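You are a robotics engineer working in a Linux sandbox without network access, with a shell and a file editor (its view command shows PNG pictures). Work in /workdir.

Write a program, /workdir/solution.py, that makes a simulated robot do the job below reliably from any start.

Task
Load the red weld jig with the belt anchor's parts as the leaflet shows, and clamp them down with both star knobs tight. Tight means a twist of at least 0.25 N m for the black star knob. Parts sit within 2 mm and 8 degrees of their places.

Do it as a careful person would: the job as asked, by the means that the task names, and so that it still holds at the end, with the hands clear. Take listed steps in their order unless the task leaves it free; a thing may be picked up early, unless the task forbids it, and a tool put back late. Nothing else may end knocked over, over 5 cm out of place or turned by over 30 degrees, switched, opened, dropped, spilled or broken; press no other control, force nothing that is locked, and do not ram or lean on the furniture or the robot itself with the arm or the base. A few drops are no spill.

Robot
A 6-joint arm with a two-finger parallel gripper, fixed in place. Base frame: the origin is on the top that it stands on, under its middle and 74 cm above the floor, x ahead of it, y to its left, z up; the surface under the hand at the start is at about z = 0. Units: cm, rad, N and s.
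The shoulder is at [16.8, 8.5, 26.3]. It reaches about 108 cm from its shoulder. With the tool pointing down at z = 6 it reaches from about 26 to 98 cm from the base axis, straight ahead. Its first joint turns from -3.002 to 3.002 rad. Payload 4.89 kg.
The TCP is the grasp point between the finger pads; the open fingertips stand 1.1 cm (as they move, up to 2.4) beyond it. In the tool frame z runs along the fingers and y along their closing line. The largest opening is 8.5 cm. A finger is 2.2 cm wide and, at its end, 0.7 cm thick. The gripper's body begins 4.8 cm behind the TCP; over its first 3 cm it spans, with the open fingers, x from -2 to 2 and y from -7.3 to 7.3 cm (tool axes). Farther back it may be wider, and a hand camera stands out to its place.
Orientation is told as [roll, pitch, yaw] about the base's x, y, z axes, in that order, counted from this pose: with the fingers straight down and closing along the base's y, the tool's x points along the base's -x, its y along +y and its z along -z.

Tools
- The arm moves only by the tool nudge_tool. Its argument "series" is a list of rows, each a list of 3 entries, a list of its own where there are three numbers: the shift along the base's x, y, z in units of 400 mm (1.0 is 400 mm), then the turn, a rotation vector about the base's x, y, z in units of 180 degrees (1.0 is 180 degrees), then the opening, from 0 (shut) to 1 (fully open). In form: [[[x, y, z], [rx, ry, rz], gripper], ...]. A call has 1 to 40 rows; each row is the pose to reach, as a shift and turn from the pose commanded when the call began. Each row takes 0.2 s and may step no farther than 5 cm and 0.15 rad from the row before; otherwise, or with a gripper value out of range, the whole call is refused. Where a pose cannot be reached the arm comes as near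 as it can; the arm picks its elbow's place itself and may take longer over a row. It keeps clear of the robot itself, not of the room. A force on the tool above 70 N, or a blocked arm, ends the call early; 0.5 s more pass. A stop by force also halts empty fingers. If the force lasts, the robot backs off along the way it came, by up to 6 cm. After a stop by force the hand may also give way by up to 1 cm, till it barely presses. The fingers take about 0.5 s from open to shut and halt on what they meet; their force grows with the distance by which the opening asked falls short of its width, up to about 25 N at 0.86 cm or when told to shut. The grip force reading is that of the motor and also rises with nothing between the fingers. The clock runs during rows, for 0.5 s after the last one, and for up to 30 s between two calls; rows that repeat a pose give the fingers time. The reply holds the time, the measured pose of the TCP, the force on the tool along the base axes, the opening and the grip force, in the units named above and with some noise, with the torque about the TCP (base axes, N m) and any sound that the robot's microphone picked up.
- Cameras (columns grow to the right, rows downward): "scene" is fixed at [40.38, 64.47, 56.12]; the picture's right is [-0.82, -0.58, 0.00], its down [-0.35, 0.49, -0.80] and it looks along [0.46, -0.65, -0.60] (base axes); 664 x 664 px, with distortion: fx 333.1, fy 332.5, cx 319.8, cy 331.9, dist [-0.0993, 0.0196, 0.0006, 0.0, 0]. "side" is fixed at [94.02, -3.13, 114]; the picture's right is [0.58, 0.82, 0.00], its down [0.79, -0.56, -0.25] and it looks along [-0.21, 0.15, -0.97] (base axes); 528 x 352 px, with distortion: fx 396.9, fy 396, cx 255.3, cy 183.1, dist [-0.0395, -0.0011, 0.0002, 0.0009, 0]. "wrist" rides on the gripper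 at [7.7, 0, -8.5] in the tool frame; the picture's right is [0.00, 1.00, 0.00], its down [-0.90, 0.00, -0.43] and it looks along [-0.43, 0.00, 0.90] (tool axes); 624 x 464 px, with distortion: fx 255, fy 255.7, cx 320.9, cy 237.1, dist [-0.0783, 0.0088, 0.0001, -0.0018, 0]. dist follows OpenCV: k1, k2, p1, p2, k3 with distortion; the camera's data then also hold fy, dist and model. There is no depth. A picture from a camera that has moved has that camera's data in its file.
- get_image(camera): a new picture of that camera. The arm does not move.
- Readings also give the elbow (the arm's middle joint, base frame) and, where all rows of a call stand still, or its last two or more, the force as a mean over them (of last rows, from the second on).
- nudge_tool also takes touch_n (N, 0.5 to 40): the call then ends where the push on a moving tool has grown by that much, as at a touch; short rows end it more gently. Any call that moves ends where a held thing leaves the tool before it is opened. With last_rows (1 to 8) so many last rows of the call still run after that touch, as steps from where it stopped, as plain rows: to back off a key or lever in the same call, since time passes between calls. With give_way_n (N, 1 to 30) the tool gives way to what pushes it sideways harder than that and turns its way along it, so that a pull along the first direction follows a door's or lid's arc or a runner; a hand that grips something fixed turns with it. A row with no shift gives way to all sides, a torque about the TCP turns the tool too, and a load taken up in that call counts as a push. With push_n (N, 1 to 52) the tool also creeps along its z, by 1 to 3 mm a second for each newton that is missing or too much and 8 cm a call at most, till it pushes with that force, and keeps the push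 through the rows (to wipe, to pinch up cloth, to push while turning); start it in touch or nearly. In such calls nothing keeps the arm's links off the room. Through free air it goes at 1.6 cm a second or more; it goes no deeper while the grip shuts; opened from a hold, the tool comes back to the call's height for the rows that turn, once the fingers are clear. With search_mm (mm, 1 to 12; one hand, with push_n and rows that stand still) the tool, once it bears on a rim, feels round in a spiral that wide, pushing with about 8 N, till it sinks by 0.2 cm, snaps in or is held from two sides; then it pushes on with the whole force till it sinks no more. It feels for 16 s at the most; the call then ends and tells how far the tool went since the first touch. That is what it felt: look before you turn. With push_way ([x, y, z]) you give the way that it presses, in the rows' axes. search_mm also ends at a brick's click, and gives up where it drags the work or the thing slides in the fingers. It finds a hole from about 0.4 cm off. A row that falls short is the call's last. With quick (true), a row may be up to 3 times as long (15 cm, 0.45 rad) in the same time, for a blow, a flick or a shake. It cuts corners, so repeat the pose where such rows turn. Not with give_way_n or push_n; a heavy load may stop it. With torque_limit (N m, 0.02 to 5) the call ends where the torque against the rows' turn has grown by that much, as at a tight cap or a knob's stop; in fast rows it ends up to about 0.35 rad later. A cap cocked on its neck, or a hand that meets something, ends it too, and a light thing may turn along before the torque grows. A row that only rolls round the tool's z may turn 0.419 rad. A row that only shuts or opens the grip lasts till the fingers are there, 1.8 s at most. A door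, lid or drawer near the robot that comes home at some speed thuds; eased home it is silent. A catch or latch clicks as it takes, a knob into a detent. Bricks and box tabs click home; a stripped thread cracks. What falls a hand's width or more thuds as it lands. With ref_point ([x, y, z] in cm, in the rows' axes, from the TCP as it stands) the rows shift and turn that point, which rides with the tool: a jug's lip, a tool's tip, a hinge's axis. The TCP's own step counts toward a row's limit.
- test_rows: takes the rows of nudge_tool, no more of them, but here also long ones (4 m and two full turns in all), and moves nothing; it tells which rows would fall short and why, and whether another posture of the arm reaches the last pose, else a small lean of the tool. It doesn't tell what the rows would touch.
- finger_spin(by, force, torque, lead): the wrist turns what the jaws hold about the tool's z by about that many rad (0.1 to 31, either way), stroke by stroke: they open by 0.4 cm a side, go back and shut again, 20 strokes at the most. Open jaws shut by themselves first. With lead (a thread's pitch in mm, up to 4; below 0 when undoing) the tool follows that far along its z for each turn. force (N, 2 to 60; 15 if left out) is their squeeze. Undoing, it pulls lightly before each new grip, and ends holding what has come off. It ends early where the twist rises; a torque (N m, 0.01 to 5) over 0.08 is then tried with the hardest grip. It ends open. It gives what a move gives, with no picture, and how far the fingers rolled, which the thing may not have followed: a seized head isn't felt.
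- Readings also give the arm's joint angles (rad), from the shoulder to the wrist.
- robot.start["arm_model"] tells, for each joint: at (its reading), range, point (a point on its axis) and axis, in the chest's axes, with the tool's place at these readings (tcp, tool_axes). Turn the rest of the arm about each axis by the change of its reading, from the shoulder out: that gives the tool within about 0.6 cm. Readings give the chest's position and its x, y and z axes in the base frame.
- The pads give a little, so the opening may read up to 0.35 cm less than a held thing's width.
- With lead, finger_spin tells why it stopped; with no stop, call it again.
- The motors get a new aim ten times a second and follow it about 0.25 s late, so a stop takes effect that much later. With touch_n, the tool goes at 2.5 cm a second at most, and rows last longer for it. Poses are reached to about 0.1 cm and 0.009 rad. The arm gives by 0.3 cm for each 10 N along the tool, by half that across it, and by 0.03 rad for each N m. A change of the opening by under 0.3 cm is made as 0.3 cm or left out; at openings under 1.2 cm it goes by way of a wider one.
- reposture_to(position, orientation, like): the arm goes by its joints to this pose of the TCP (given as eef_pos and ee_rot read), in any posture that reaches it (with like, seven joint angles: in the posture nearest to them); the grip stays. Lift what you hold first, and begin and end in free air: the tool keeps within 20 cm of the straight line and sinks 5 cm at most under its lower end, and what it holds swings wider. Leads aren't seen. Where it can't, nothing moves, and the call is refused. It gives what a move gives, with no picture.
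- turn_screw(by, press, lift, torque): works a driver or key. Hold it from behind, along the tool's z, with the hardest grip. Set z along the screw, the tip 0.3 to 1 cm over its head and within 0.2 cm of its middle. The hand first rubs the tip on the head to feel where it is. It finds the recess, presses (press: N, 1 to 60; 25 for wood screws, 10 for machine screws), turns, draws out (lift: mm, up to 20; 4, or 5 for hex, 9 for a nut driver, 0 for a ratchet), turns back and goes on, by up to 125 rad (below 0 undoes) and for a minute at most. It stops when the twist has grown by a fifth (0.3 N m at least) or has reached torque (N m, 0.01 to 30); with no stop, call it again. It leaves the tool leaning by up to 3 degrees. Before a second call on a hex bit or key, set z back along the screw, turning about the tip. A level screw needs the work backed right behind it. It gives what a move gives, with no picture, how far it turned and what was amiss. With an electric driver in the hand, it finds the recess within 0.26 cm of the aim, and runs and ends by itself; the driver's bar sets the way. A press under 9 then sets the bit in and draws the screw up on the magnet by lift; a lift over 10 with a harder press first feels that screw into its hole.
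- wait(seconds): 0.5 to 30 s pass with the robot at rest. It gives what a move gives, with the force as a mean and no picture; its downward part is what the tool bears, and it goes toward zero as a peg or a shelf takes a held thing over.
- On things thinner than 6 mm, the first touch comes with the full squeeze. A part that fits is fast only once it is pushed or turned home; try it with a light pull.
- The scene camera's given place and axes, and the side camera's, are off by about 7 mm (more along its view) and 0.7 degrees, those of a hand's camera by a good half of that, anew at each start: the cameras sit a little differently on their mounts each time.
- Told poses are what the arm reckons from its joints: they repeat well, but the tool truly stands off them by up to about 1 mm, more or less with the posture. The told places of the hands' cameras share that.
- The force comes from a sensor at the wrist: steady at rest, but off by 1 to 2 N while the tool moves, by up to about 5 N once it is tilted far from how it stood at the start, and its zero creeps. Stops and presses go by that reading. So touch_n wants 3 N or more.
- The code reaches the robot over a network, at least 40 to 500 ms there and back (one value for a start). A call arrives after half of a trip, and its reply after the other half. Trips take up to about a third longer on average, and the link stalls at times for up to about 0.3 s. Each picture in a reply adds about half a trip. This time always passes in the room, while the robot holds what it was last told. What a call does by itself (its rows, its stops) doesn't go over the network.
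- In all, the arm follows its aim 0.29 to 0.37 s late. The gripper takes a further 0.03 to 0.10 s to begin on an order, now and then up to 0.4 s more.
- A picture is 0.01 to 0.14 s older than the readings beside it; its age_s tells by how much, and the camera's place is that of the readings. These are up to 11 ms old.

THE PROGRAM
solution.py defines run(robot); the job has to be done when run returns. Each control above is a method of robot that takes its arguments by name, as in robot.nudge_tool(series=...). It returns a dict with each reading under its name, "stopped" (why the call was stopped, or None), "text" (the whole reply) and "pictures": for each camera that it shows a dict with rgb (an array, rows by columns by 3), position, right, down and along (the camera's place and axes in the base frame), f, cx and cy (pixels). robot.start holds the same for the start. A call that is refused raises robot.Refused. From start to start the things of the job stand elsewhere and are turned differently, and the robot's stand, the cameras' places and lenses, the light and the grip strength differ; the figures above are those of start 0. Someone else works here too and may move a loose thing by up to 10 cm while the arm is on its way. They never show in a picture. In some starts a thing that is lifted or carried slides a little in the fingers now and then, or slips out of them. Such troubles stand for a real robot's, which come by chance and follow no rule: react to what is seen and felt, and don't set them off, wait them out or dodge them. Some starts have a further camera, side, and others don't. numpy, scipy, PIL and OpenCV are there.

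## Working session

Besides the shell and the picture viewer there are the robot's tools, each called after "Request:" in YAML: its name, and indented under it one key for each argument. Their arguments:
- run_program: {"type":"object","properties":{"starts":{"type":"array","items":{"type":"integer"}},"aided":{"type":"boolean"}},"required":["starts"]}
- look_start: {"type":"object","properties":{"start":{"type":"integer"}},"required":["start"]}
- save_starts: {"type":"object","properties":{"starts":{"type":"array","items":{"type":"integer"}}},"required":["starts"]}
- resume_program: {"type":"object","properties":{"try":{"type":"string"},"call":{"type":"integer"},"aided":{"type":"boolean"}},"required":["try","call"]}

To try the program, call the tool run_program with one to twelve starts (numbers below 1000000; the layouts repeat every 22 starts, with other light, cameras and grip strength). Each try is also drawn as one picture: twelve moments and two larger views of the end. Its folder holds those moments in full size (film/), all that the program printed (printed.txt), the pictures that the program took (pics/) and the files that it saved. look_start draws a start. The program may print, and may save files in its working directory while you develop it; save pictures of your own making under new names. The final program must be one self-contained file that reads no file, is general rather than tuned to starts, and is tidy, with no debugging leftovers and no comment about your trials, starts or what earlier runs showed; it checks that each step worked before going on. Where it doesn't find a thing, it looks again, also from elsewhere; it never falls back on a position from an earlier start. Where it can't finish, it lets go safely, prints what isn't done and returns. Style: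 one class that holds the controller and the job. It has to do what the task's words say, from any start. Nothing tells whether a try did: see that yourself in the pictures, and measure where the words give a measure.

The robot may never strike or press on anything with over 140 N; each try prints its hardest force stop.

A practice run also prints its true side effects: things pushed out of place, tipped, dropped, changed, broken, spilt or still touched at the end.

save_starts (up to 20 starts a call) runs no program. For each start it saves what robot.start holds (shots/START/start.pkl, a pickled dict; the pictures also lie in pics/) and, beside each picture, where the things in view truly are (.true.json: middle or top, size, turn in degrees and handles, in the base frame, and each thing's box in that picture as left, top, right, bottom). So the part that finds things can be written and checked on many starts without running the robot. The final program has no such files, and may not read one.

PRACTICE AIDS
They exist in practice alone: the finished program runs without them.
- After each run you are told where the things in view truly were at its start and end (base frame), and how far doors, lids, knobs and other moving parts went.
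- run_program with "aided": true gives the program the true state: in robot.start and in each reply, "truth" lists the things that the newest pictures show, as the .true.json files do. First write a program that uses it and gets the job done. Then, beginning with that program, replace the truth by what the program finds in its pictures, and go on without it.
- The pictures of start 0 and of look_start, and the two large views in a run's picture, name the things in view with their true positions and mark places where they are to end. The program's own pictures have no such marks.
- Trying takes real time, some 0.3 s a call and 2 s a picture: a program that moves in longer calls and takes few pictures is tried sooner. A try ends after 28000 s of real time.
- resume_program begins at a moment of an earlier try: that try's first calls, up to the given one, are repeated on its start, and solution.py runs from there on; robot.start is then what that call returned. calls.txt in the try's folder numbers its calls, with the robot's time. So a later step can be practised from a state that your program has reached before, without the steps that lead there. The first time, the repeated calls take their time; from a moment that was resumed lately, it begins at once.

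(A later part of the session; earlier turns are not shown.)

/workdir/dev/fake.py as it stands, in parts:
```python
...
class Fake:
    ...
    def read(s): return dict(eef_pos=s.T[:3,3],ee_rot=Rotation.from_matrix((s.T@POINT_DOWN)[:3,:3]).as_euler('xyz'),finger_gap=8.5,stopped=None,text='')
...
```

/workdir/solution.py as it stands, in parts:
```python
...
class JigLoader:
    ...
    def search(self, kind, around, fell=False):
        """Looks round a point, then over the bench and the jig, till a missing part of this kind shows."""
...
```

```bash
cd /workdir/dev/src; cat 50_plan.py
```

```text
# ----------------------------------------------------------------------------------------------
# Planning moves and grips
# ----------------------------------------------------------------------------------------------

LEANS = sorted({s * lean for lean in (0, 0.15, 0.3, 0.42, 0.54, 0.66, 0.78, 0.9, 1.02) for s in SIDES})
DETOUR = 2.0
STAND_OFF = 9.0
HOVER = 11.0
LEEWAY = 2.4
EDGE_RISE = 5.0


def obstacle(body, place):
    """A body at its place, ready for distance tests."""
    points = apply(place, np.vstack([body.points, body.corners]))
    return Record(points=points, planes=body.planes @ inv(place), low=points.min(0), high=points.max(0))


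def clearance(one, others, enough):
    """The distance of one obstacle from the others, or enough if it is more."""
    least = enough
    for other in others:
        if (other.low - enough < one.high).all() and (one.low - enough < other.high).all():
            for a, b in ((one, other), (other, one)):
                near = a.points[((a.points > b.low - enough) & (a.points < b.high + enough)).all(1)]
                if len(near):
                    least = min(least, distance(b.planes, near).min())
    return least


def hand_at(tool, gap):
    return obstacle(hand_shape(round(gap, 1)), tool)


def ball_distance(thing, centres):
    """The distance of each point from a convex obstacle."""
    planes = thing.planes[0]
    sides = centres @ planes[:, :3].T + planes[:, 3]
    lengths = sides.max(1)
    beside = (distance(thing.planes, centres - lengths[:, None] * planes[sides.argmax(1), :3]) > 0.01) & (lengths < 10)
    lengths[beside] = cdist(centres[beside], thing.points).min(1, initial=np.inf)
    return lengths


def leeway(tool, room, things=()):
    """The arm's distance from the furniture at this pose; zero if it cannot go there."""
    joints = joints_for(tool)
    if joints is None or any(separation(tool, other) < 2.5 for other in room.shunned):
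        return 0.0
    centres, radii = arm_spheres(joints)
    hand = apply(tool, hand_shape(FULL_GAP).corners)
    heights = centres[:, 2] - radii
    low = np.nonzero(heights[:38] < 12)[0]
    if (heights.min() < 3.5 or (distance(room.stand.planes, centres[16:]) - np.minimum(radii[16:], 4.2)).min() < 4.3
            or (cdist(hand, centres[:28]) - radii[:28]).min() < 4.3
            or (len(low) and any((cdist(thing.points, centres[low]) - radii[low]).min() < 2 for thing in (room.fixed[-1], *things)))):
        return 0.0
    return min((ball_distance(thing, centres) - radii).min() + slack for thing, slack in zip(room.furniture, room.slacks))


def is_free(tool, gap, room, things, held=None, margin=1.2):
    """Whether arm, hand and held part keep the margin from everything at this pose."""
    if leeway(tool, room, things) < LEEWAY + margin:
        return False
    movers = [hand_at(tool, gap)] + ([obstacle(SHAPES[held.kind], tool @ held.hold)] if held else [])
    margin = max(margin, 0.3)
    return all(mover.low[2] > margin and clearance(mover, room.fixed + things, margin) >= margin
               for mover in movers)


def straight(start, goal, step=3.0):
    """Poses along a straight line; the last is the goal."""
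    turn, shift = rotation_vector(goal @ inv(start)), (goal - start)[:3, 3]
    count = int(max(norm(shift) / step, norm(turn) / 0.1)) + 1
    return [moved(start, np.array([*shift, *turn]) * share, start[:3, 3]) for share in np.arange(1, count + 1) / count]


def swing(start, goal):
    """Poses along an even motion of all joints; the last is the goal."""
    first, last = joints_for(start, False), joints_for(goal, False)
    fine = [arm_chain(joints)[3] for joints in np.linspace(first, last, 17)]
    count = int(16 * max(max(norm((a - b)[:3, 3]) / 4.2, norm(rotation_vector(a @ inv(b))) / 0.135)
                         for a, b in zip(fine, fine[1:]))) + 1
    return [arm_chain(joints)[3] for joints in np.linspace(first, last, count + 1)[1:-1]] + [goal]


def beeline(start, goal):
    """Poses that turn as in a swing, but keep the TCP on a straight line."""
    path = swing(start, goal)
    points = np.linspace(start[:3, 3], goal[:3, 3], len(path) + 1)[1:]
    return [shifted(tool, point - tool[:3, 3]) for tool, point in zip(path, points)]


def raised(tool, height, outward=0.0):
    out = unit(tool[:3, 3] * [1, 1, 0] - SHOULDER * [1, 1, 0])
    return shifted(tool, UP * max(height - tool[2, 3], 0) + outward * out)


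def straight_wrist(tool):
    """The tool's pose with the arm as it is, but without the wrist's sideways bend."""
    joints = joints_for(tool, False)
    return arm_chain([*joints[:4], np.pi / 2, joints[5]])[3]


def way_up(start, room):
    """Poses that rise above all things and draw the arm away from furniture that it stands near."""
    path = [start]
    while path[-1][2, 3] < 48:
        steps = [shifted(path[-1], [*aside, 1.5]) for aside in sorted(product((0, -1.5, 1.5), repeat=2), key=norm)]
        path.append(max(steps, key=lambda tool: min(leeway(tool, room) or -np.inf, LEEWAY + 3)))
    return path


def ways(start, goal, loaded):
    """Ways between two poses, each with the margin it has to keep; a load first stays low and over the bench."""
    for height, margin in product((0, 14, 17, 20) if loaded else (), (2.0, 1.2)):
        first, last = raised(start, height), raised(goal, height)
        yield [*straight(start, first), *beeline(first, last), *straight(last, goal)], margin
    sidesteps = sorted([*product((0, 8, -8), repeat=2), (-16, -16)], key=norm)
    for margin, height, (leave, arrive), bent in product((2.0, 1.2, 0.1), (0, 17, 24, 32, 42), sidesteps, (True, False)):
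        first, last = raised(start, height, leave), raised(goal, height, arrive)
        if joints_for(last) is None or (height and joints_for(first) is None) or (height < 24 and not bent):
            continue
        stops = [first, last] if bent else [first, straight_wrist(first), straight_wrist(last), last]
        yield [*straight(start, first), *(tool for leg in zip(stops, stops[1:]) for tool in swing(*leg)),
               *straight(last, goal)], margin


def route(start, goal, gap, room, things, held):
    """A free way between two poses, or None."""
    def at_an_end(tool):
        return min(separation(tool, start), separation(tool, goal)) < 1.5

    return next((path for path, margin in ways(start, goal, bool(held))
                 if all(at_an_end(tool) or is_free(tool, gap, room, things, held, margin) for tool in path)), None)


@lru_cache(maxsize=None)
def leaning_pad(width, depth, lean):
    """The tool's pose that centres the pads' lowest depth over the origin, their lowest edge at z = 0."""
    tool = tilt(0, lean) @ POINT_DOWN
    x, back = np.meshgrid(np.linspace(-1.1, 1.1, 23), np.linspace(0, 3, 31))
    pad = apply(tool, np.column_stack([x.ravel(), 0 * x.ravel(), fingertip(width) - back.ravel()]))
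    lowest = pad[:, 2].min()
    return shifted(tool, [-pad[pad[:, 2] < lowest + depth, 0].mean(), 0, -lowest])


def grips(kind, place):
    """The ways to take a part where it lies, the likeliest first."""
    top = apply(place, SHAPES[kind].corners)[:, 2].max()
    upright = place[2, 2] > 0.9
    options = []
    for faces in PINCHES[kind]:
        if abs(place[2, :3] @ faces.line) > 0.1:
            continue
        depths = faces.depths if upright else sorted({min(depth, top - 0.2) for depth in (0.8, 1.1, 1.5, 2.2)})[::-1]
        slides = {s * slide for slide in (faces.slides if upright else (0, 0.5, 1, 1.6, 2.5)) for s in SIDES}
        skews = [skew for skew in np.arange(-5, 6) * 0.2 if abs(skew) < faces.skew + 0.01]
        for (rank, depth), slide, lean, skew in product(enumerate(depths), sorted(slides), LEANS, skews):
            cost = faces.cost + 0.1 * rank + 0.3 * bool(slide) + 0.2 * abs(slide) + 2 * abs(lean) + 0.3 * bool(lean)
            options.append((cost + DETOUR * bool(skew) + 1.5 * abs(skew), faces, depth, slide, lean, skew))
    for cost, faces, depth, slide, lean, skew in sorted(options, key=lambda option: option[0]):
        line = place[:3, :3] @ faces.line
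        middle = apply(place, faces.middle) + slide * np.cross(UP, line)
        for flip in (0, np.pi):
            frame = pose(*middle[:2], max(top - depth, 0.2), np.arctan2(-line[0], line[1]) + flip)
            hold, squared = (inv(frame @ pose(yaw=yaw) @ leaning_pad(faces.width, depth, lean)) @ place
                             for yaw in (skew, 0))
            yield Record(kind=kind, hold=hold, squared=squared, width=faces.width, skew=skew, cost=cost)


def contact_area(grip):
    """How much of the less covered pad lies on the part."""
    x, back = np.meshgrid(np.linspace(-1.05, 1.05, 15), np.linspace(0.07, 3, 21))
    pads = [np.column_stack([x.ravel(), np.full(x.size, s * (grip.width / 2 - 0.1)), fingertip(grip.width) - back.ravel()])
            for s in SIDES]
    return 0.022 * min((distance(SHAPES[grip.kind].planes, apply(inv(grip.squared), pad)) < 0).sum() for pad in pads)


def way_down(grip, place):
    """How the tool stands as it sets the part down at the origin, if toppled then nearer to upright."""
    left = turns_to_right(grip.kind, place)
    best = Record(tool=grounded(grip.kind, place) @ inv(grip.squared), cost=30.0 * (left > 0), rights=False)
    area = contact_area(grip) if left else 1
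    down, line = -place[2, :3], grip.squared[1, :3]
    for goal, count in rests(grip.kind):
        angle = np.arccos(np.clip(goal @ down, -1, 1))
        if count < left and abs(goal @ line) < 0.1 and angle < 2.45 and area > 0.25:
            turned = place @ twist([0, 0, 0, *unit(np.cross(goal, down)) * min(angle, 1.7)])
            tool = grounded(grip.kind, turned) @ inv(grip.squared)
            corners = apply(tool, hand_shape(round(grip.width, 1)).corners)
            fall = max(0.15 - corners[:, 2].min(), 0.7 - corners[32:, 2].min(), 0)
            lean = np.arccos(np.clip(-tool[2, 2], -1, 1))
            cost = 3 * count + 6 * fall + 2 * lean + 3 * max(lean - 0.8, 0) + 1.5 / area
            if fall < 1.2 and lean < 0.96 and cost < best.cost:
                best = Record(tool=shifted(tool, UP * fall), cost=cost, rights=True)
    return best if area > 0.25 else None


def way_out(grip, part, room, things):
    """How the hand best comes to a loose part and leaves with it: opening, direction, cost."""
    tool = part.place @ inv(grip.hold)
    spare = leeway(tool, room, things)
    if spare < LEEWAY:
        return None
    near, body, perched = room.fixed + things, SHAPES[part.kind], is_perched(part.kind, part.place)
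    itself = obstacle(body, part.place)
    shut = clearance(hand_at(tool, grip.width), near, 0.8)
    span = grip.width / np.cos(grip.skew) + 2.2 * np.tan(abs(grip.skew))
    if part.kind in ("nut", "knob"):
        span = min(span, 2 * norm(body.corners[:, :2], axis=1).max())
    for play, margin in ((1.8, 0.15), (1.3, 0.15), (0.9, 0.15), *[(0.6, -0.03)] * int(perched)):
        gap = min(span + play, FULL_GAP)
        hand = hand_at(tool, gap)
        if min(shut, hand.low[2] + 0.05, clearance(hand, near, 0.2), clearance(hand, [itself], 0.3) - 0.1) < margin:
            continue
        for way in (UP,) if perched else (-tool[:3, 2], UP):
            if not is_free(shifted(tool, way * STAND_OFF), gap, room, things):
                continue
            steps = [way * length for length in (0, 1, 2, 3, 4.5, 6.5)]
            hands = min(clearance(hand_at(shifted(tool, step), gap), near, 0.8) for step in steps)
            load = min(clearance(obstacle(body, shifted(part.place, step)), near, 0.3) for step in steps)
            if hands >= margin and load >= clearance(itself, near, 0.3) - (0.4 if perched else 0.02):
                return Record(gap=gap, way=way, cost=1.8 - play + 2 * (0.8 - min(shut, hands)) + 2 * max(4.5 - spare, 0))
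    return None


def way_in(grip, target, room, things):
    """How the held part best goes to its place in the jig: its pose there, the opening to let go with, cost."""
    repeats = REPEATS[grip.kind]
    places = [target @ pose(yaw=2 * np.pi * k / repeats) for k in range(repeats)]
    tools = [place @ inv(grip.hold) for place in places]
    if grip.skew or (grip.kind == "knob" and tools[0][2, 2] > -0.99):
        return None
    best = None
    for place, tool in sorted(zip(places, tools), key=lambda each: abs(joints_for(each[1], False)[5])):
        turn = 0.05 * abs(joints_for(tool, False)[5])
        if (best and turn >= best.cost) or any(
                leeway(shifted(tool, UP * rise), room, things) < LEEWAY + 1.0 for rise in (0, HOVER - place[2, 3])):
            continue
        for play in (1.2, 0.7):
            gap, spare = min(grip.width + play, FULL_GAP), 0.5
            for rise, opening in ((0, gap), (0, grip.width), (1, gap), (2.5, gap), (4.5, gap)):
                if spare > 0.12:
                    spare = clearance(hand_at(shifted(tool, UP * rise), opening), room.fixed + things, spare)
            cost = 0.5 * (1.2 - play) + 2 * (0.5 - spare) + turn
            if spare > 0.12 and (best is None or cost < best.cost):
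                best = Record(place=place, gap=gap, cost=cost)
    return best


def seating_pose(kind, target, room, things):
    """A pose in which the tool could seat a part of this kind, or None."""
    for grip in grips(kind, target):
        if entry := way_in(grip, target, room, things):
            return entry.place @ inv(grip.hold)
    return None


def free_grip(part, tool, itself, near):
    """The grip with the hand about at this pose, centred on what lies between the pads, and its merit."""
    grid = np.mgrid[-1.35:1.4:0.45, -4.2:4.2:0.1, -0.2:2.7:0.2].reshape(3, -1).T
    inside = grid[distance(itself.planes, apply(tool, grid)) < 0]
    if len(inside) < 10:
        return Record(merit=-np.inf)
    low, high = inside[:, 1].min() - 0.05, inside[:, 1].max() + 0.05
    width, tool = min(high - low, FULL_GAP - 0.6), tool @ pose(0, (low + high) / 2)
    tool = tool @ pose(z=2.3 - fingertip(width))
    bite = min(2.3 - inside[(abs(inside[:, 1] - side) < 0.2) & (abs(inside[:, 0]) < 1), 2].min(initial=3) for side in (low, high))
    askew = min(np.arccos(min(abs(part.place[:3, :3] @ faces.line @ tool[:3, 1]), 1)) for faces in PINCHES[part.kind])
    hands = [hand_at(shifted(tool, UP * rise), width + 0.6) for rise in (0, 2)]
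    spare = min(hands[0].low[2], clearance(hand_at(tool, width), near, 0.4),
                *(min(clearance(hand, near, 0.4), 1.5 * clearance(hand, [itself], 0.4)) for hand in hands))
    lever = norm((tool @ pose(z=fingertip(width)))[:2, 3] - apply(part.place, sketch(part.kind).middle)[:2])
    merit = min(spare, bite - 0.2, 0.7 - askew) + 0.08 * min(bite, 1.5) - 0.2 * askew - 0.15 * tool[2, 2] - 0.02 * lever
    hold = inv(tool) @ part.place
    return Record(kind=part.kind, hold=hold, squared=hold, width=width, skew=0.01, cost=-merit, merit=merit)


def fishing_grip(part, room, things):
    """A grip, however shallow or askew, that gets a part off the things that it has fallen on, or None."""
    lines, chance = sketch(part.kind), np.random.default_rng(len(room.shunned))
    itself, middle = obstacle(SHAPES[part.kind], part.place), apply(part.place, lines.middle)
    near = [thing for thing in room.fixed + things if cdist(thing.points, [middle]).min() < 15]

    def rated(x):
        tool = pose(*middle + x[:3], x[3]) @ tilt(*np.clip(x[4:], -0.7, 0.7)) @ POINT_DOWN
        return (free_grip(part, tool, itself, near) if leeway(tool, room) > LEEWAY else Record(merit=-np.inf)), x

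    swarm = [*map(rated, chance.normal([0, 0, 2, 0, 0, 0], [0.15 * lines.size] * 3 + [3, 0.3, 0.3], (900, 6)))]
    for step in np.geomspace(0.25, 0.05, 9):
        swarm += [rated(x) for _, parent in sorted(swarm, key=lambda each: -each[0].merit)[:20]
                  for x in chance.normal(parent, step * np.array([1, 1, 1, 0.7, 0.5, 0.5]), (7, 6))]
    for grip, _ in sorted(swarm, key=lambda each: -each[0].merit)[:300:3]:
        grip.lift = grip.merit > 0.1 and way_out(grip, part, room, things)
        if grip.lift:
            grip.direct, grip.down = False, Record(tool=grounded(part.kind, part.place) @ inv(grip.hold))
            return grip
    return None


def choose_grip(part, target, room, things):
    """The best grip for a part; one that cannot go straight into the jig costs a detour."""
    if is_perched(part.kind, part.place):
        return fishing_grip(part, room, things)
    best, left, downs = None, turns_to_right(part.kind, part.place), {}
    for grip in grips(part.kind, part.place):
        if best and grip.cost + 3 * left >= best.cost - 0.2:
            break
        if grip.squared.tobytes() not in downs:
            downs[grip.squared.tobytes()] = way_down(grip, part.place)
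        grip.down = downs[grip.squared.tobytes()]
        if not grip.down or (best and grip.cost + grip.down.cost >= best.cost):
            continue
        grip.lift = way_out(grip, part, room, things)
        if grip.lift:
            entry = None if left or target is None else way_in(grip, target, room, things)
            grip.direct = entry is not None
            grip.cost += grip.lift.cost + (entry.cost if entry else DETOUR * (not grip.skew) + grip.down.cost)
            if best is None or grip.cost < best.cost:
                best = grip
    return best


def make_room(jig=None, leaflet=None, slack=0.0):
    """The things that stay where they are, as far as they are known; slack lets the arm come nearer to the leaflet."""
    stand, furniture = obstacle(STAND, np.eye(4)), [obstacle(POLE, np.eye(4))]
    furniture += [obstacle(body, place) for body, place in ((PEGBOARD, jig), (EASEL, leaflet)) if place is not None]
    return Record(stand=stand, furniture=furniture, slacks=(0, 0, slack), shunned=[],
                  fixed=[stand, *furniture] + ([] if jig is None else [obstacle(JIG, jig)]))


def descent(kind, place):
    """The part's poses in the jig's frame from above down to its seat, in short steps where it may touch."""
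    steps, height, seat = [], HOVER, place[2, 3] - 0.12
    while height > seat:
        aside = 0.12 if kind == "bracket" and height > 5.5 else 0.0
        steps.append(shifted(place, [0, aside, height - place[2, 3]]))
        wary = height < seat + 0.7 or any(-0.6 < height - entry < 0.65 for entry in ENTRIES[kind])
        height -= 0.15 if wary else 0.45
    return [*steps, shifted(place, -0.12 * UP)]


def parking_spots(grip, origin, jig, room, things):
    """Tool poses that set the held part down on a free spot in easy reach, the best first."""
    body, near = SHAPES[grip.kind], room.fixed + things
    corners = apply(grip.down.tool @ grip.hold, body.corners) * [1, 1, 0]
    middle = (corners.min(0) + corners.max(0)) / 2
    size = norm(corners - middle, axis=1).max()
    grid = np.array([(x, y, 0) for x in range(-46, 47, 2) for y in range(-16, 15, 2)])
    spots = apply(jig, grid)
    spare = cdist(spots[:, :2], np.vstack([thing.points[::3, :2] for thing in near])).min(1)
    radius = norm(spots[:, :2] - SHOULDER[:2], axis=1)
    costs = (0.5 * np.maximum(6 + size - spare, 0) + 0.1 * np.maximum(abs(radius - 58) - 18, 0)
             + 0.1 * np.maximum(-8 - grid[:, 1], 0) + 0.02 * norm((spots - origin)[:, :2], axis=1))
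    gap = min(grip.lift.gap + 1, FULL_GAP)
    for k in np.argsort(costs):
        if (spare[k] > min(size, 3.5) + 1.0 and 32 < radius[k] < 86
                and leeway(pose(*spots[k, :2], 2) @ POINT_DOWN, room) > LEEWAY + 2.0):
            for turn in (0, 0.5, -0.5, 1.0, -1.0, 1.6, -1.6, 2.3, -2.3, 3.1):
                tool = pose(*spots[k], turn) @ shifted(grip.down.tool, -middle)
                if (clearance(obstacle(body, tool @ grip.hold), near, 1.0) >= 1.0 and leeway(tool, room, things) > LEEWAY + 2.0
                        and is_free(shifted(tool, UP * STAND_OFF), FULL_GAP, room, things)
                        and all(clearance(hand_at(shifted(tool, UP * rise), gap), near, 1.0) >= 1.0 for rise in (0, 3, 6))):
                    yield tool


def settled(kind, place):
    """The pose in which a part that is let go like this comes to rest on the bench."""
    down, count = max(rests(kind), key=lambda rest: -rest[0] @ place[2, :3])
    level, middle = levelled(kind, place, down), apply(place, SHAPES[kind].corners).mean(0)
    return pose(*middle[:2]) @ grounded(kind, level if count else pose(yaw=yaw_of(level)))


def choose_parking(grip, origin, target, jig, room, things):
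    """The tool's pose that sets the held part down where the next grip gets it on, at worst where it lay."""
    spots = list(islice(parking_spots(grip, origin, jig, room, things), 10))
    for tool in spots:
        place = settled(grip.kind, tool @ grip.hold)
        again = choose_grip(Record(kind=grip.kind, place=place), target, room, things)
        if again and (again.direct or again.down.rights or target is None):
            return tool
    return spots[0] if spots else grip.source @ inv(grip.hold)


def swept(start, goal, things):
    """For each thing, whether the leaflet would come too near it on its way from one place to another."""
    easels = [obstacle(EASEL, place) for place in (start, *straight(start, goal))]
    gaps = [[clearance(easel, [thing], 1.5) for easel in easels] for thing in things]
    return [min(each) < each[0] - 0.1 for each in gaps]


def leaflet_places(leaflet, jig, tools, things, slack):
    """Places for the leaflet that leave room for the first of these tool poses, the best first."""
    hands, fixed, rated = [hand_at(tool, FULL_GAP) for tool in tools], make_room(jig).fixed, []
    for *shift, yaw in product(range(-32, 33, 4), (0, 3, 6, 9, 12), (0, 0.2, -0.2, 0.4, -0.4)):
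        place = shifted(leaflet, jig[:3, :2] @ shift) @ pose(yaw=yaw)
        room, easel = make_room(jig, place, slack), obstacle(EASEL, place)
        spares = (min(leeway(tool, room) - LEEWAY, clearance(hand, [easel], 4.0)) for tool, hand in zip(tools, hands))
        if abs((inv(jig) @ place)[0, 3]) < 45 and (spare := next(spares)) > 1.0 and not any(swept(leaflet, place, fixed)):
            crowding = np.maximum(3.5 - np.array([spare, *spares]), 0).sum()
            rated.append((crowding + 0.08 * separation(place, leaflet) + 4 * sum(swept(leaflet, place, things)), place))
    return [place for _, place in sorted(rated, key=lambda each: each[0])]


def plan_carry(start, goal, jig, margin):
    """The tool's poses that take the leaflet by its top edge from one place to another, or None."""
    places, bare = [start, *straight(start, goal, 0.7)], make_room(jig)
    rooms = [(place, make_room(jig, place)) for place in (start, goal, *places[5::5])]
    board, options = [obstacle(LEAFLET, np.eye(4))], []
    for along, lean, flip in product(range(-12, 13, 4), LEANS, (0, np.pi)):
        hold = TOP_EDGE @ pose(along, 0, -2, flip) @ leaning_pad(0.3, 2, lean)
        if (all(is_free(shifted(place @ hold, UP * EDGE_RISE), FULL_GAP, room, [], None, margin) for place, room in rooms[:2])
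                and clearance(hand_at(hold, 0.3), board, 0.1) > -0.05
                and all(is_free(place @ hold, FULL_GAP, bare, [], None, margin) for place, _ in rooms)):
            spare = min(leeway(place @ hold, room) for place, room in rooms)
            if spare > LEEWAY + margin:
                options.append((0.1 * abs(along) + abs(lean) + 3 * max(3.5 - spare, 0), hold))
    return [place @ min(options, key=lambda option: option[0])[1] for place in places] if options else None
```

```bash
cd /workdir/dev/src; sed -n 1,290p 60_job.py
```

```text
# ----------------------------------------------------------------------------------------------
# The controller and the job
# ----------------------------------------------------------------------------------------------

SURVEY = ((-36, 8), (-30, -10), (0, -10), (30, -10), (36, 8), (0, 8))
OUTSKIRTS = ((-48, -12), (-45, 22), (-25, 12), (0, -20), (25, 12), (45, 22), (48, -12), (-32, 36), (32, 36))
ALL_ROUND = np.arange(12) * np.pi / 6
STEEP = (0.1, -0.1, 0.3, -0.3, 0.5, -0.5, 0.7, -0.7)
OBLIQUE = (-0.35, -0.2, -0.5, 0, 0.7, -0.7, 0.5, 0.2)
TOUCH = 8.0
TRIES = 20
PITCH, TIGHT = 0.125, 0.5
# Sideways offsets in the jig's axes with which a part feels for its way in: across the channel first, then all round.
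WIGGLES = [radius * heading(np.radians(angle))[:2] for radius, angles in (
    (0, [0]), (0.14, [270, 90]), (0.27, [270, 90]), (0.14, [150, 330, 210, 30]),
    (0.25, [180, 0, 120, 300, 240, 60, 150, 330, 210, 30])) for angle in angles]


class Trouble(Exception):
    """The job cannot go on."""


class Setback(Trouble):
    """A step did not work, but may be begun anew."""


class JigLoader:
    """Finds the parts with the hand's camera and loads them into the jig one by one."""

    def __init__(self, robot):
        self.robot = robot
        self.reading = robot.start
        self.told_mount = inv(self.tool) @ camera_pose(robot.start["pictures"]["wrist"])
        self.mount = self.told_mount
        self.gap = FULL_GAP
        self.jig = self.leaflet = self.leaflet_home = self.tint = self.held = None
        self.room, self.slack = make_room(), 0.0
        self.loose, self.loaded, self.lost, self.doubted = [], [], [], []

    # Moving

    @property
    def tool(self):
        frame = pose(*self.reading["eef_pos"])
        frame[:3, :3] = Rotation.from_euler("xyz", self.reading["ee_rot"]).as_matrix()
        return frame @ POINT_DOWN

    def things(self, but=None):
        return [obstacle(SHAPES[part.kind], part.place) for part in self.loose + self.loaded if part is not but]

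    def follow(self, path, aim=None, **guard):
        """Runs the tool through the poses; tells whether it came to the last one.

        aim is the pose that was last commanded, needed where a contact holds the tool off it.
        """
        opening = 0.0 if self.held else self.gap / FULL_GAP
        for first in range(0, len(path), 40):
            stretch = path[first:first + 40]
            start = self.tool if aim is None else [aim, *path][first]
            rows = [[((step - start)[:3, 3] / 40).tolist(), (rotation_vector(step @ inv(start)) / np.pi).tolist(),
                     opening] for step in stretch]
            self.reading = self.robot.nudge_tool(series=rows, **guard)
            if self.held and (self.reading["finger_gap"] < 0.1 or "left the tool" in str(self.reading["stopped"])):
                self.lose()
            if self.reading["stopped"] or norm((self.tool - stretch[-1])[:3, 3]) > 0.5:
                return False
        return True

    def move(self, path, aim=None):
        """Follows a path that should be free; if the arm is stopped, it backs off and shuns that pose."""
        start = self.tool
        if not self.follow([*path, path[-1]], aim):
            reached = np.argmin([separation(step, self.tool) for step in path])
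            self.room.shunned.append(path[min(reached + 1, len(path) - 1)])
            back = [start, *path[:reached]][:-4:-1]
            self.follow([*straight(self.tool, back[0]), *back[1:]])
            raise Setback("the arm stopped on its way")

    def set_gap(self, gap):
        self.gap = gap
        self.follow([self.tool])

    def travel(self, goal, gap=None):
        """Goes to a pose by a free way, if need be from higher up."""
        widest = self.held.width if self.held else max(self.gap, gap or 0)
        for higher in (False, True):
            lead = way_up(self.tool, self.room) if higher else [self.tool]
            if path := route(lead[-1], goal, widest, self.room, self.things(), self.held):
                self.gap = gap or self.gap
                return self.move([*lead[1:], *path])
        self.room.shunned.append(goal)
        raise Setback("there is no free way")

    # Looking

    def fixtures(self):
        return [(JIG, self.jig), (EASEL, self.leaflet), (STAND, np.eye(4))]

    def look(self):
        picture = self.robot.get_image(camera="wrist")["pictures"]["wrist"]
        tool = camera_pose(picture) @ inv(self.told_mount)
        view = make_view(picture, tool, self.mount, self.reading["finger_gap"])
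        if self.leaflet is not None:
            read_bench(view, self.tint, self.jig, self.fixtures())
        return view

    def look_at(self, point, span, yaws=ALL_ROUND, leans=STEEP):
        """A view of the point from this far, or None if the arm can't get one."""
        now, options = joints_for(self.tool, False), []
        blockers = [thing.planes for thing in (self.room.stand, *self.room.furniture)]
        for yaw, (rank, lean) in product(yaws, enumerate(leans)):
            tool = pose(yaw=yaw) @ tilt(0, lean) @ POINT_DOWN
            tool = shifted(tool, point - apply(tool @ self.mount, span * unit(np.array([0, -0.2, 1]))))
            options.append((0.15 * abs(joints_for(tool, False) - now).sum() + 0.25 * rank, tool))
        things = self.things()
        free = (tool for _, tool in sorted(options, key=lambda option: option[0])
                if is_free(tool, FULL_GAP, self.room, things, margin=2.0)
                and not any(hidden(planes, point[None] + UP, (tool @ self.mount)[:3, 3])[0] for planes in blockers))
        for tool in islice(free, 3):
            with suppress(Setback):
                self.travel(tool, FULL_GAP)
                return self.look()
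        return None

    def find_bench(self):
        """Finds the jig and the leaflet from high up."""
        self.room.shunned.clear()
        self.move(way_up(self.tool, self.room))
        for turn in (0, -0.3, 0.3, -0.7, 0.6, -1.1):
            self.travel(pose(*SHOULDER[:2], 0, turn) @ pose(54, -8, 56) @ tilt(0, 0.3) @ POINT_DOWN)
            overview = self.look()
            self.tint = wood_tint(overview)
            self.jig = find_jig(overview, self.tint)
            self.leaflet = None if self.jig is None else find_leaflet(overview, self.jig @ pose(0, 19), self.tint)
            if self.leaflet is not None:
                self.room = make_room(self.jig, self.leaflet)
                return overview
        raise Setback("the jig and its leaflet are not in sight")

    def survey(self):
        """Fits the camera's mount to views of the jig from all sides, and finds the parts."""
        views = [self.find_bench()]
        yaws = sorted(yaw_of(self.jig) + np.arange(4) * np.pi / 2,
                      key=lambda yaw: joints_for(pose(*self.jig[:2, 3], 18, yaw) @ POINT_DOWN, False)[5])
        middle = apply(self.jig, [0, -1, 2])
        views += filter(None, (self.look_at(middle, 27, (yaw, yaw - 0.3, yaw + 0.3), (0, 0.2, -0.2)) for yaw in yaws))
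        self.fit_mount(views)
        bench = list(filter(None, (self.look_at(apply(self.jig, [*spot, 0]), 38) for spot in SURVEY)))
        self.fit_mount(views + bench)
        for view in bench:
            read_bench(view, self.tint, self.jig, self.fixtures())
        self.loose = find_parts(bench, self.missing(), [], toppled=False)

    def fit_mount(self, views):
        mount, jig, support = calibrate(views, self.mount, self.jig)
        if support < 0.4:
            raise Setback("the views of the jig do not agree")
        self.mount, self.jig = mount, jig
        for view in views:
            view.camera = view.tool @ self.mount
        self.leaflet = fit_place(views, LEAFLET, self.leaflet, (10, 7, 5, 4, 3, 2, 2), spread=(2, 2, 0.1))[0]
        self.room = make_room(self.jig, self.leaflet)

    def missing(self):
        """The kinds of the parts whose places are not known."""
        kinds = [kind for kind, _ in PLAN]
        for part in self.loose + self.loaded + [self.held] * bool(self.held):
            kinds.remove(part.kind)
        return kinds

    def forget(self, parts):
        """Notes that these parts have to be sought anew, first round the places where they were."""
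        self.loose = [other for other in self.loose if not any(other is part for part in parts)]
        self.lost += [(part.kind, part.place[:3, 3], is_perched(part.kind, part.place)) for part in parts]

    def forget_gone(self, view, but=None):
        """Forgets the parts that the view no longer shows, each place once only; tells whether there were any."""
        gone = [part for part in self.loose
                if part is not but and all(norm((part.place - place)[:3, 3]) > 1 for place in self.doubted)
                and is_gone(view, part, [other for other in self.loose if other is not part])]
        self.doubted += [part.place for part in gone]
        self.forget(gone)
        return bool(gone)

    def add_found(self, views):
        """Notes the missing parts that the views show, but no faint ones at places that were seen empty."""
        for part in find_parts(views, self.missing(), self.loose, toppled=True):
            if part.merit > SURE_AGAIN or all(norm((part.place - place)[:2, 3]) > 3 for place in self.doubted):
                self.loose.append(part)

    def covers(self, parts=()):
        return [(JIG, self.jig), *((SHAPES[part.kind], part.place) for part in [*self.loaded, *parts])]

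    def seek_on_bench(self, kind, spot):
        """Seeks the missing parts on the bench round a spot, from two sides."""
        first = self.look_at(spot, 29, leans=OBLIQUE)
        if first:
            across = yaw_of(self.tool @ POINT_DOWN) + np.linspace(1.3, 2 * np.pi - 1.3, 9)
            views = [first, *filter(None, [self.look_at(spot, 29, across, OBLIQUE)])]
            for view in views:
                self.forget_gone(view)
            self.add_found(views)

    def seek_fallen(self, kind, spot):
        """Seeks a missing part round a spot from four sides, also on top of other things."""
        sides = yaw_of(self.jig) + np.add.outer(np.arange(4) * np.pi / 2, [0, 0.4, -0.4])
        views = list(filter(None, (self.look_at(spot + 3 * UP, 27, yaws, OBLIQUE) for yaws in sides)))
        if len(views) > 1:
            near = [part for part in self.loose if norm(part.place[:3, 3] - spot) < 25]
            place, merit = find_fallen(views, kind, spot, self.covers(near))
            if merit > SURE_FALLEN and is_perched(kind, place):
                self.loose.append(Record(kind=kind, place=place))
            else:
                self.add_found(views)

    def search(self, kind, around, fell=False):
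        """Looks round a point, then over the bench and the jig, till a missing part of this kind shows."""
        around, known = around * [1, 1, 0], [part for part in self.loose if part.kind == kind]
        steps = [(self.seek_on_bench, apply(self.jig, [*spot, 0])) for spot in SURVEY + OUTSKIRTS]
        steps += [(self.seek_fallen, apply(self.jig, [s * 8, 0, 0])) for s in SIDES]
        first = [(seek, around) for seek in (self.seek_on_bench, self.seek_fallen)[::-1 if fell else 1]]
        for seek, spot in first + sorted(steps, key=lambda step: norm(step[1] - around)):
            if kind not in self.missing() or any(part.kind == kind and all(part is not old for old in known) for part in self.loose):
                return
            seek(kind, spot)

    def find_lost(self):
        while self.lost:
            self.search(*self.lost[0])
            del self.lost[0]

    # The leaflet, where it stands in the arm's way

    def sight_leaflet(self):
        """Finds the leaflet anew, near the place where it should be."""
        for yaws in (ALL_ROUND, *np.split(ALL_ROUND, 4)):
            view = self.look_at(apply(self.leaflet, [0, 0, 6]), 44, yaws)
            place = view and find_leaflet(view, self.leaflet, self.tint)
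            if place is not None:
                self.leaflet, self.room = place, make_room(self.jig, place, self.slack)
                return
        raise Setback("the leaflet is not in sight")

    def carry_leaflet(self, path):
        """Pinches the leaflet's top edge and carries it along the path, just off the bench."""
        self.travel(shifted(path[0], UP * EDGE_RISE), FULL_GAP)
        if self.follow([*straight(self.tool, path[0], 0.5), path[0]], touch_n=TOUCH):
            self.set_gap(0.0)
            self.follow([self.tool] * 2)
            self.follow([*(shifted(tool, UP * 0.6) for tool in path), *[path[-1]] * 2], touch_n=2 * TOUCH)
            place = self.tool @ inv(path[0]) @ self.leaflet
            self.leaflet = pose(*place[:2, 3], 0, yaw_of(place))
            self.room = make_room(self.jig, self.leaflet, self.slack)
            self.set_gap(FULL_GAP)
        self.follow(straight(self.tool, shifted(self.tool, UP * EDGE_RISE), 1.0))
        self.sight_leaflet()

    def clear_leaflet(self, tool):
        """Moves the leaflet out of the way of a tool pose; if parts stand in its own way, tells those instead.

        Where it cannot be moved, the arm may pass it more closely from now on.
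        """
        self.sight_leaflet()
        bare, things = make_room(self.jig), self.things()
        grips = [(part, choose_grip(part, None, bare, [])) for part in self.loose]
        tools = [tool, *(part.place @ inv(grip.hold) for part, grip in grips if grip)]
        for goal in leaflet_places(self.leaflet, self.jig, tools, things, self.slack):
            path = plan_carry(self.leaflet, goal, self.jig, 0.6)
            if path:
                in_the_way = list(compress(self.loose, swept(self.leaflet, goal, things)))
                if not in_the_way:
                    self.leaflet_home = self.leaflet if self.leaflet_home is None else self.leaflet_home
                    self.carry_leaflet(path)
                return in_the_way
        if self.slack >= LEEWAY:
            raise Trouble("the leaflet stands in the way and cannot be moved")
        self.slack += LEEWAY / 2
        self.room = make_room(self.jig, self.leaflet, self.slack)
        return []

    def make_way(self, tool):
        """Deals with the leaflet that rules out this tool pose; gives a part and its grip if that has to go first."""
        if plan := self.best_pick(self.clear_leaflet(tool)):
            return plan
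        raise Setback("the leaflet stood in the way")

    def return_leaflet(self):
        """Puts the leaflet back if it has been moved."""
        if self.leaflet_home is None:
            return
```

```bash
cd /workdir/dev/src; sed -n 291,570p 60_job.py
```

```text
        self.sight_leaflet()
        if separation(self.leaflet, self.leaflet_home) > 2:
            path = plan_carry(self.leaflet, self.leaflet_home, self.jig, 0.1)
            if path and not any(swept(self.leaflet, self.leaflet_home, self.things())):
                self.carry_leaflet(path)
        if separation(self.leaflet, self.leaflet_home) > 3:
            raise Setback("the leaflet is not back in its place")

    # Taking and setting down

    def best_pick(self, parts, target=None):
        """Of these parts the one that is best to take and to carry, with its grip, or None."""
        def cost(plan):
            return plan[1].cost + (0 if target is None else 0.1 * norm((plan[0].place - target)[:2, 3]))

        plans = [(part, choose_grip(part, target, self.room, self.things(but=part))) for part in parts]
        return min((plan for plan in plans if plan[1]), key=cost, default=None)

    def plan_pick(self, kind, target):
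        """The part of this kind that is best to take, else one that is in the way, with its grip."""
        if not any(part.kind == kind for part in self.loose):
            self.search(kind, self.jig[:3, 3])
        parts = [part for part in self.loose if is_perched(part.kind, part.place)][:1]
        parts = parts or [part for part in self.loose if part.kind == kind]
        if not parts:
            raise Trouble(f"no {kind} is in sight")
        seated = [obstacle(SHAPES[part.kind], part.place) for part in self.loaded]
        if seating_pose(kind, target, make_room(self.jig, self.leaflet, self.slack), seated) is None:
            return self.make_way(seating_pose(kind, target, make_room(self.jig), seated))
        if plan := self.best_pick(parts, target if parts[0].kind == kind else None):
            return plan
        hemmed = [obstacle(SHAPES[part.kind], part.place) for part in parts if choose_grip(part, None, self.room, [])]
        gaps = [(clearance(obstacle(SHAPES[other.kind], other.place), hemmed, 7), other)
                for other in self.loose if other.kind != kind]
        for gap, other in sorted(gaps, key=lambda each: each[0]):
            if plan := gap < 7 and self.best_pick([other]):
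                return plan
        if self.room.shunned:
            self.room.shunned.clear()
            raise Setback(f"no grip on the {kind} has worked")
        for part in parts:
            if grip := not hemmed and choose_grip(part, None, make_room(self.jig), []):
                return self.make_way(part.place @ inv(grip.hold))
        raise Trouble(f"the {parts[0].kind} cannot be gripped")

    def sight_part(self, view, part, others):
        """The part's place as a close view shows it, or None if it is not there."""
        if is_perched(part.kind, part.place):
            place, support = fit_place([view], SHAPES[part.kind], part.place, (3, 2, 2, 1.5), self.covers(others), [0.05] * 3 + [0.02] * 3)
            return place if support > LEAST_MERIT else None
        for aside in (0, -SHEET, SHEET):
            seen = examine([view], [covered_by(view, others)], part.kind, shifted(part.place, aside * view.tool[:3, 1] * [1, 1, 0]))
            if seen and seen.merit > SURE_MERIT:
                return seen.place
        place, support = fit_place([view], SHAPES[part.kind], part.place, covers=view.fixtures)
        return place if support > SURE_OUTLINE else None

    def pick(self, part, grip):
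        """Takes a part up, after a close look at it and its neighbours."""
        self.travel(shifted(part.place @ inv(grip.hold), grip.lift.way * STAND_OFF), max(grip.lift.gap, 3.0))
        view = self.look()
        others = [other for other in self.loose if other is not part]
        place = self.sight_part(view, part, others)
        if place is None:
            self.room.shunned.append(part.place @ inv(grip.hold))
            self.doubted.append(part.place)
            self.forget([part])
            raise Setback(f"the {part.kind} is not where it was")
        part.place = place
        grip.lift = way_out(grip, part, self.room, self.things(but=part))
        if self.forget_gone(view, but=part) or grip.lift is None:
            raise Setback(f"things round the {part.kind} have moved")
        tool, way, self.gap = part.place @ inv(grip.hold), grip.lift.way, grip.lift.gap
        above = shifted(tool, way * STAND_OFF)
        self.move([*straight(self.tool, above), *straight(above, shifted(tool, way * 5))])
        if self.follow([*straight(self.tool, tool, 0.4), tool], touch_n=TOUCH):
            self.set_gap(0.0)
            self.follow([self.tool] * 2)
            least, most = (grip.width / 2, grip.lift.gap - 0.4) if grip.skew else (grip.width - 0.45, grip.width + 0.3)
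            if max(least, 0.1) < self.reading["finger_gap"] < most:
                grip.hold, grip.skew, grip.source = grip.squared, 0.0, place
                self.held, self.loose = grip, others
                return self.move([*straight(tool, shifted(tool, way), 0.4), *straight(shifted(tool, way), above, 2)], tool)
            self.set_gap(grip.lift.gap)
        self.room.shunned.append(tool)
        self.forget([part] + [other for other in others if norm((other.place - tool)[:2, 3]) < 14])
        self.follow(straight(self.tool, above, 1.5))
        raise Setback(f"the fingers did not close on the {part.kind}")

    def let_go(self, gap):
        """Opens the fingers a little and draws the hand back."""
        self.held = None
        self.set_gap(gap)
        start = self.tool
        clear = shifted(start, UP * 2)
        self.follow([*straight(start, clear, 0.7), *straight(clear, shifted(start, UP * STAND_OFF), 2.5),
                     shifted(start, UP * STAND_OFF)])

    def park(self, target=None):
        """Sets the held part down on a free spot in easy reach, to take it anew."""
        grip = self.held
        tool = choose_parking(grip, self.tool[:3, 3], target, self.jig, self.room, self.things())
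        self.travel(shifted(tool, UP * STAND_OFF))
        self.move(straight(self.tool, shifted(tool, UP * 4)))
        self.follow([*straight(self.tool, shifted(tool, UP * 0.8), 0.4),
                     *straight(shifted(tool, UP * 0.8), shifted(tool, -UP * 0.05), 0.15)], touch_n=5)
        self.let_go(min(grip.lift.gap + 1, FULL_GAP))
        self.lost.append((grip.kind, (tool @ grip.hold)[:3, 3], False))

    def lose(self):
        """Clears the hand after a slip and notes where to seek the part."""
        kind, gap = self.held.kind, self.reading["finger_gap"]
        self.lost.append((kind, self.tool[:3, 3], True))
        self.let_go(min(gap + 0.8, FULL_GAP) * (gap > 0.1))
        raise Setback(f"the {kind} slipped from the fingers")

    # Loading

    def sight_jig(self, view):
        """The jig's place as this view shows it, so that the arm's own errors cancel."""
        covers = self.covers()[1:]
        if self.held:
            covers.append((SHAPES[self.held.kind], view.tool @ self.held.hold))
        relative = inv(view.camera) @ self.jig
        x, support = fit_edges([view], JIG, lambda x: [relative @ pose(*x)], (0.1, 0.1, 0.05, 0.003),
                               (3, 2, 2, 1.5), covers)
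        return self.jig @ pose(*x) if support > 0.4 and norm(x[:3]) < 0.4 else self.jig

    def lower(self, path, wiggles):
        """Follows a path down to its end; where the part catches, yields to the pin or tries a little aside."""
        aside, level, touch = np.zeros(3), np.inf, TOUCH if self.held.width > 1 else 0.75 * TOUCH
        self.follow(path, touch_n=touch)
        while self.tool[2, 3] > path[-1][2, 3] + 0.67:
            rest = [step for step in path if step[2, 3] < self.tool[2, 3]]
            here = shifted(rest[0], UP * (self.tool - rest[0])[2, 3])
            if here[2, 3] < level - 0.7:
                level, yielded, untried = here[2, 3], (self.tool - here)[:3, 3], list(wiggles)
            if not untried:
                return False
            aim, aside = shifted(here, aside), yielded + self.jig[:3, :2] @ untried.pop(0)
            steps = [shifted(step, aside) for step in [*(shifted(here, UP * rise) for rise in (0.3, 0.3, 0.15, 0)), *rest]]
            self.follow([shifted(aim, UP * 0.2), *steps], aim, touch_n=touch)
        return True

    def catch_thread(self, path, wiggles):
        """Sets the held knob on its stud and turns it in a little; tells whether it then holds against a light pull."""
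        last_steps = [step for step in path if step[2, 3] < path[-1][2, 3] + 1.9]
        for wiggle in wiggles:
            steps = [shifted(step, self.jig[:3, :2] @ wiggle) for step in last_steps]
            self.move(straight(self.tool, steps[0], 1.0))
            if self.follow(steps, touch_n=5):
                return False
            knob = self.tool @ self.held.hold
            self.follow([knob @ pose(0, 0, -0.05 - PITCH * turn / (2 * np.pi), -turn) @ inv(self.held.hold)
                         for turn in np.arange(1, 12) * 0.14])
            if not self.follow(straight(self.tool, shifted(self.tool, UP * 0.6), 0.1), touch_n=5):
                return True
        return False

    def tighten(self, gap):
        """Centres the fingers on the knob that has caught its thread, and spins it tight."""
        knob, self.held = self.tool @ self.held.hold, None
        self.set_gap(gap)
        self.follow(straight(self.tool, pose(*knob[:2, 3], self.tool[2, 3], yaw_of(self.tool @ POINT_DOWN)) @ POINT_DOWN))
        for _ in range(5):
            self.reading = self.robot.finger_spin(by=25, lead=10 * PITCH, torque=TIGHT)
            if "rose to the torque" in self.reading["text"]:
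                return
        self.let_go(gap)
        raise Trouble("the knob does not come tight")

    def insert(self, target):
        """Lowers the held part onto its pins and lets go; gives the part as it should now sit, or None."""
        grip = self.held
        for wiggles in (WIGGLES[:9], WIGGLES, WIGGLES):
            entry = way_in(grip, self.jig @ target, self.room, self.things())
            if entry is None:
                return None
            local = inv(self.jig) @ entry.place
            self.travel(shifted(entry.place, UP * (HOVER - local[2, 3])) @ inv(grip.hold))
            view = self.look()
            before = self.tool @ grip.hold
            grip.hold, support = fit_hold(view, self.mount, grip)
            if support < 0.3:
                return None
            if not same_place(grip.kind, before, self.tool @ grip.hold, 0.4):
                continue
            jig = self.sight_jig(view)
            path = [jig @ step @ inv(grip.hold) for step in descent(grip.kind, local)]
            self.move(straight(self.tool, path[0]))
            if (self.catch_thread if grip.kind == "knob" else self.lower)(path, wiggles):
                if grip.kind == "knob":
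                    self.tighten(entry.gap)
                self.let_go(entry.gap)
                return Record(kind=grip.kind, place=self.jig @ local)
            self.move(straight(self.tool, shifted(self.tool, UP * (path[0] - self.tool)[2, 3]), 1.0))
        return None

    def is_seated(self, part, view):
        """Whether the view shows the part in its place in the jig."""
        jig = self.sight_jig(view)
        error, support = fit_seat(view, part.kind, jig @ inv(self.jig) @ part.place, self.covers())
        return support > 0.45 and norm(error[:3]) < 0.2 and (abs(error[3]) < 0.12 or part.kind in ("knob", "tube"))

    def check_seat(self, part):
        """Counts a part as loaded if it shows in its seat, from here or from one of four sides; tells whether it does."""
        sides = (self.look_at(part.place[:3, 3], 22, yaw_of(self.jig) + yaw + np.array([0, 0.4, -0.4]))
                 for yaw in np.arange(4) * np.pi / 2)
        if self.is_seated(part, self.look()) or any(view and self.is_seated(part, view) for view in sides):
            self.loaded.append(part)
            return True
        return False

    def has_fallen_home(self, kind, target):
        """Whether a part that slipped has dropped into its seat; a knob would not be screwed on."""
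        for part in self.loose:
            if (part.kind == kind != "knob" and same_place(kind, part.place, self.jig @ target, 0.5)
                    and self.check_seat(Record(kind=kind, place=self.jig @ target))):
                self.loose = [other for other in self.loose if other is not part]
                return True
        return False

    def load(self, kind, target):
        """Brings a part of this kind to its place, by way of the bench if it needs another grip."""
        if not self.held:
            self.find_lost()
            if self.has_fallen_home(kind, target):
                return
            self.pick(*self.plan_pick(kind, self.jig @ target))
        wanted = self.held.kind == kind
        part = wanted and self.held.direct and self.insert(target)
        if not part:
            self.park(self.jig @ target if wanted else None)
            raise Setback(f"the {kind} does not go in")
        if not self.check_seat(part):
            self.forget([part])
            raise (Trouble if kind == "knob" else Setback)(f"the {kind} is not in its seat")

    # The job

    def persist(self, step, *arguments):
        """Runs a step, and begins it anew after each setback."""
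        for tries_left in reversed(range(TRIES)):
            try:
                return step(*arguments)
            except Setback:
                if not tries_left:
                    raise

    def withdraw(self):
        """Sets down what is still held, puts the leaflet back and takes the hand clear."""
        self.room.shunned.clear()
        if self.held:
            self.park()
        self.return_leaflet()
        if self.jig is not None and not self.look_at(self.jig[:3, 3], 38):
            raise Setback("there is no free way up")

    def work(self):
        try:
            self.persist(self.survey)
            for kind, target in PLAN:
                self.room.shunned.clear()
                self.persist(self.load, kind, target)
        except (Trouble, self.robot.Refused) as trouble:
            print(f"Stopped, as {trouble}. Not loaded:", ", ".join(kind for kind, _ in PLAN[len(self.loaded):]))
        try:
            self.persist(self.withdraw)
        except (Trouble, self.robot.Refused) as trouble:
            print(f"Not cleared up, as {trouble}.")


def run(robot):
    JigLoader(robot).work()
```

```bash
cd /workdir/dev; cp -r src src_ctx11; cat > final.sh <<'EOF'
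#!/bin/bash
cd /workdir/dev
python3 - <<'PY'
import glob
parts=[open(f).read().strip("\n") for f in sorted(glob.glob("src/[0-6]*.py"))]
open("../solution.py","w").write("\n\n\n".join(parts)+"\n")
PY
python3 -m py_compile ../solution.py
EOF
chmod +x final.sh; ./final.sh; cd ..; wc solution.py; awk 'length>120{print FILENAME": "FNR": "length}' solution.py; python3 - <<'EOF'
import ast,re,collections
src=open('/workdir/solution.py').read()
tree=ast.parse(src)
names=collections.Counter()
for n in ast.walk(tree):
    if isinstance(n,ast.Name) and isinstance(n.ctx,ast.Load): names[n.id]+=1
    if isinstance(n,ast.Attribute): names[n.attr]+=1
defs=[]
for n in tree.body:
    if isinstance(n,(ast.FunctionDef,ast.ClassDef)):
        defs.append(n.name)
        if isinstance(n,ast.ClassDef):
            defs+= [m.name for m in n.body if isinstance(m,ast.FunctionDef)]
    elif isinstance(n,ast.Assign):
        for t in n.targets:
            defs+=[x.id for x in ast.walk(t) if isinstance(x,ast.Name)]
    elif isinstance(n,(ast.Import,ast.ImportFrom)):
        defs+=[a.asname or a.name for a in n.names]
print("unused",[d for d in defs if not names[d]])
for f in ast.walk(tree):
    if isinstance(f,ast.FunctionDef):
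        loads={x.id for x in ast.walk(f) if isinstance(x,ast.Name) and isinstance(x.ctx,ast.Load)}
        stores={x.id for x in ast.walk(f) if isinstance(x,ast.Name) and isinstance(x.ctx,ast.Store)}|{a.arg for a in f.args.args}
        u=stores-loads-{'_','self'}
        if u: print(f.name,u)
print([l for l in src.splitlines() if re.search(r'\b(trial|debug|start \d|run \d|earlier|TODO|open\(|pickle|truth)',l,re.I)])
EOF
```

```text
  2010  13251 103982 solution.py
solution.py: 298: 122
solution.py: 710: 133
solution.py: 1081: 134
solution.py: 1083: 122
solution.py: 1145: 121
solution.py: 1200: 123
solution.py: 1249: 121
solution.py: 1294: 130
solution.py: 1387: 127
solution.py: 1389: 124
solution.py: 1425: 122
solution.py: 1438: 126
solution.py: 1669: 133
solution.py: 1785: 139
solution.py: 1788: 132
solution.py: 1819: 123
solution.py: 1877: 123
solution.py: 1900: 122
solution.py: 1942: 122
unused ['__init__', 'run']
seek_on_bench {'kind'}
[]
```

```bash
cd /workdir; cp solution.py /tmp/before.py; awk 'length>120{print FNR": "$0}' solution.py
```

```text
298:     "strap": [pinch(X, (0, -0.4, 0.7), 2.2, (1.1,), (1.2, 2.2), 1.0), pinch(Y, (0, 0.05, 0.5), 7.1, (1.2,), (), 0.2, 1.5),
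710:         "ring": plain * np.maximum(neutral, ramp(-shade, 0.5, 0.9)) * cv2.dilate(neutral * ramp(shade, -1.2, -0.7), np.ones((9, 9))),
1081:             or (len(low) and any((cdist(thing.points, centres[low]) - radii[low]).min() < 2 for thing in (room.fixed[-1], *things)))):
1083:     return min((ball_distance(thing, centres) - radii).min() + slack for thing, slack in zip(room.furniture, room.slacks))
1145:     for margin, height, (leave, arrive), bent in product((2.0, 1.2, 0.1), (0, 17, 24, 32, 42), sidesteps, (True, False)):
1200:     pads = [np.column_stack([x.ravel(), np.full(x.size, s * (grip.width / 2 - 0.1)), fingertip(grip.width) - back.ravel()])
1249:                 return Record(gap=gap, way=way, cost=1.8 - play + 2 * (0.8 - min(shut, hands)) + 2 * max(4.5 - spare, 0))
1294:     bite = min(2.3 - inside[(abs(inside[:, 1] - side) < 0.2) & (abs(inside[:, 0]) < 1), 2].min(initial=3) for side in (low, high))
1387:                 if (clearance(obstacle(body, tool @ grip.hold), near, 1.0) >= 1.0 and leeway(tool, room, things) > LEEWAY + 2.0
1389:                         and all(clearance(hand_at(shifted(tool, UP * rise), gap), near, 1.0) >= 1.0 for rise in (0, 3, 6))):
1425:         if abs((inv(jig) @ place)[0, 3]) < 45 and (spare := next(spares)) > 1.0 and not any(swept(leaflet, place, fixed)):
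1438:         if (all(is_free(shifted(place @ hold, UP * EDGE_RISE), FULL_GAP, room, [], None, margin) for place, room in rooms[:2])
1669:             if kind not in self.missing() or any(part.kind == kind and all(part is not old for old in known) for part in self.loose):
1785:             place, support = fit_place([view], SHAPES[part.kind], part.place, (3, 2, 2, 1.5), self.covers(others), [0.05] * 3 + [0.02] * 3)
1788:             seen = examine([view], [covered_by(view, others)], part.kind, shifted(part.place, aside * view.tool[:3, 1] * [1, 1, 0]))
1819:                 return self.move([*straight(tool, shifted(tool, way), 0.4), *straight(shifted(tool, way), above, 2)], tool)
1877:             steps = [shifted(step, aside) for step in [*(shifted(here, UP * rise) for rise in (0.3, 0.3, 0.15, 0)), *rest]]
1900:         self.follow(straight(self.tool, pose(*knob[:2, 3], self.tool[2, 3], yaw_of(self.tool @ POINT_DOWN)) @ POINT_DOWN))
1942:         """Counts a part as loaded if it shows in its seat, from here or from one of four sides; tells whether it does."""
```

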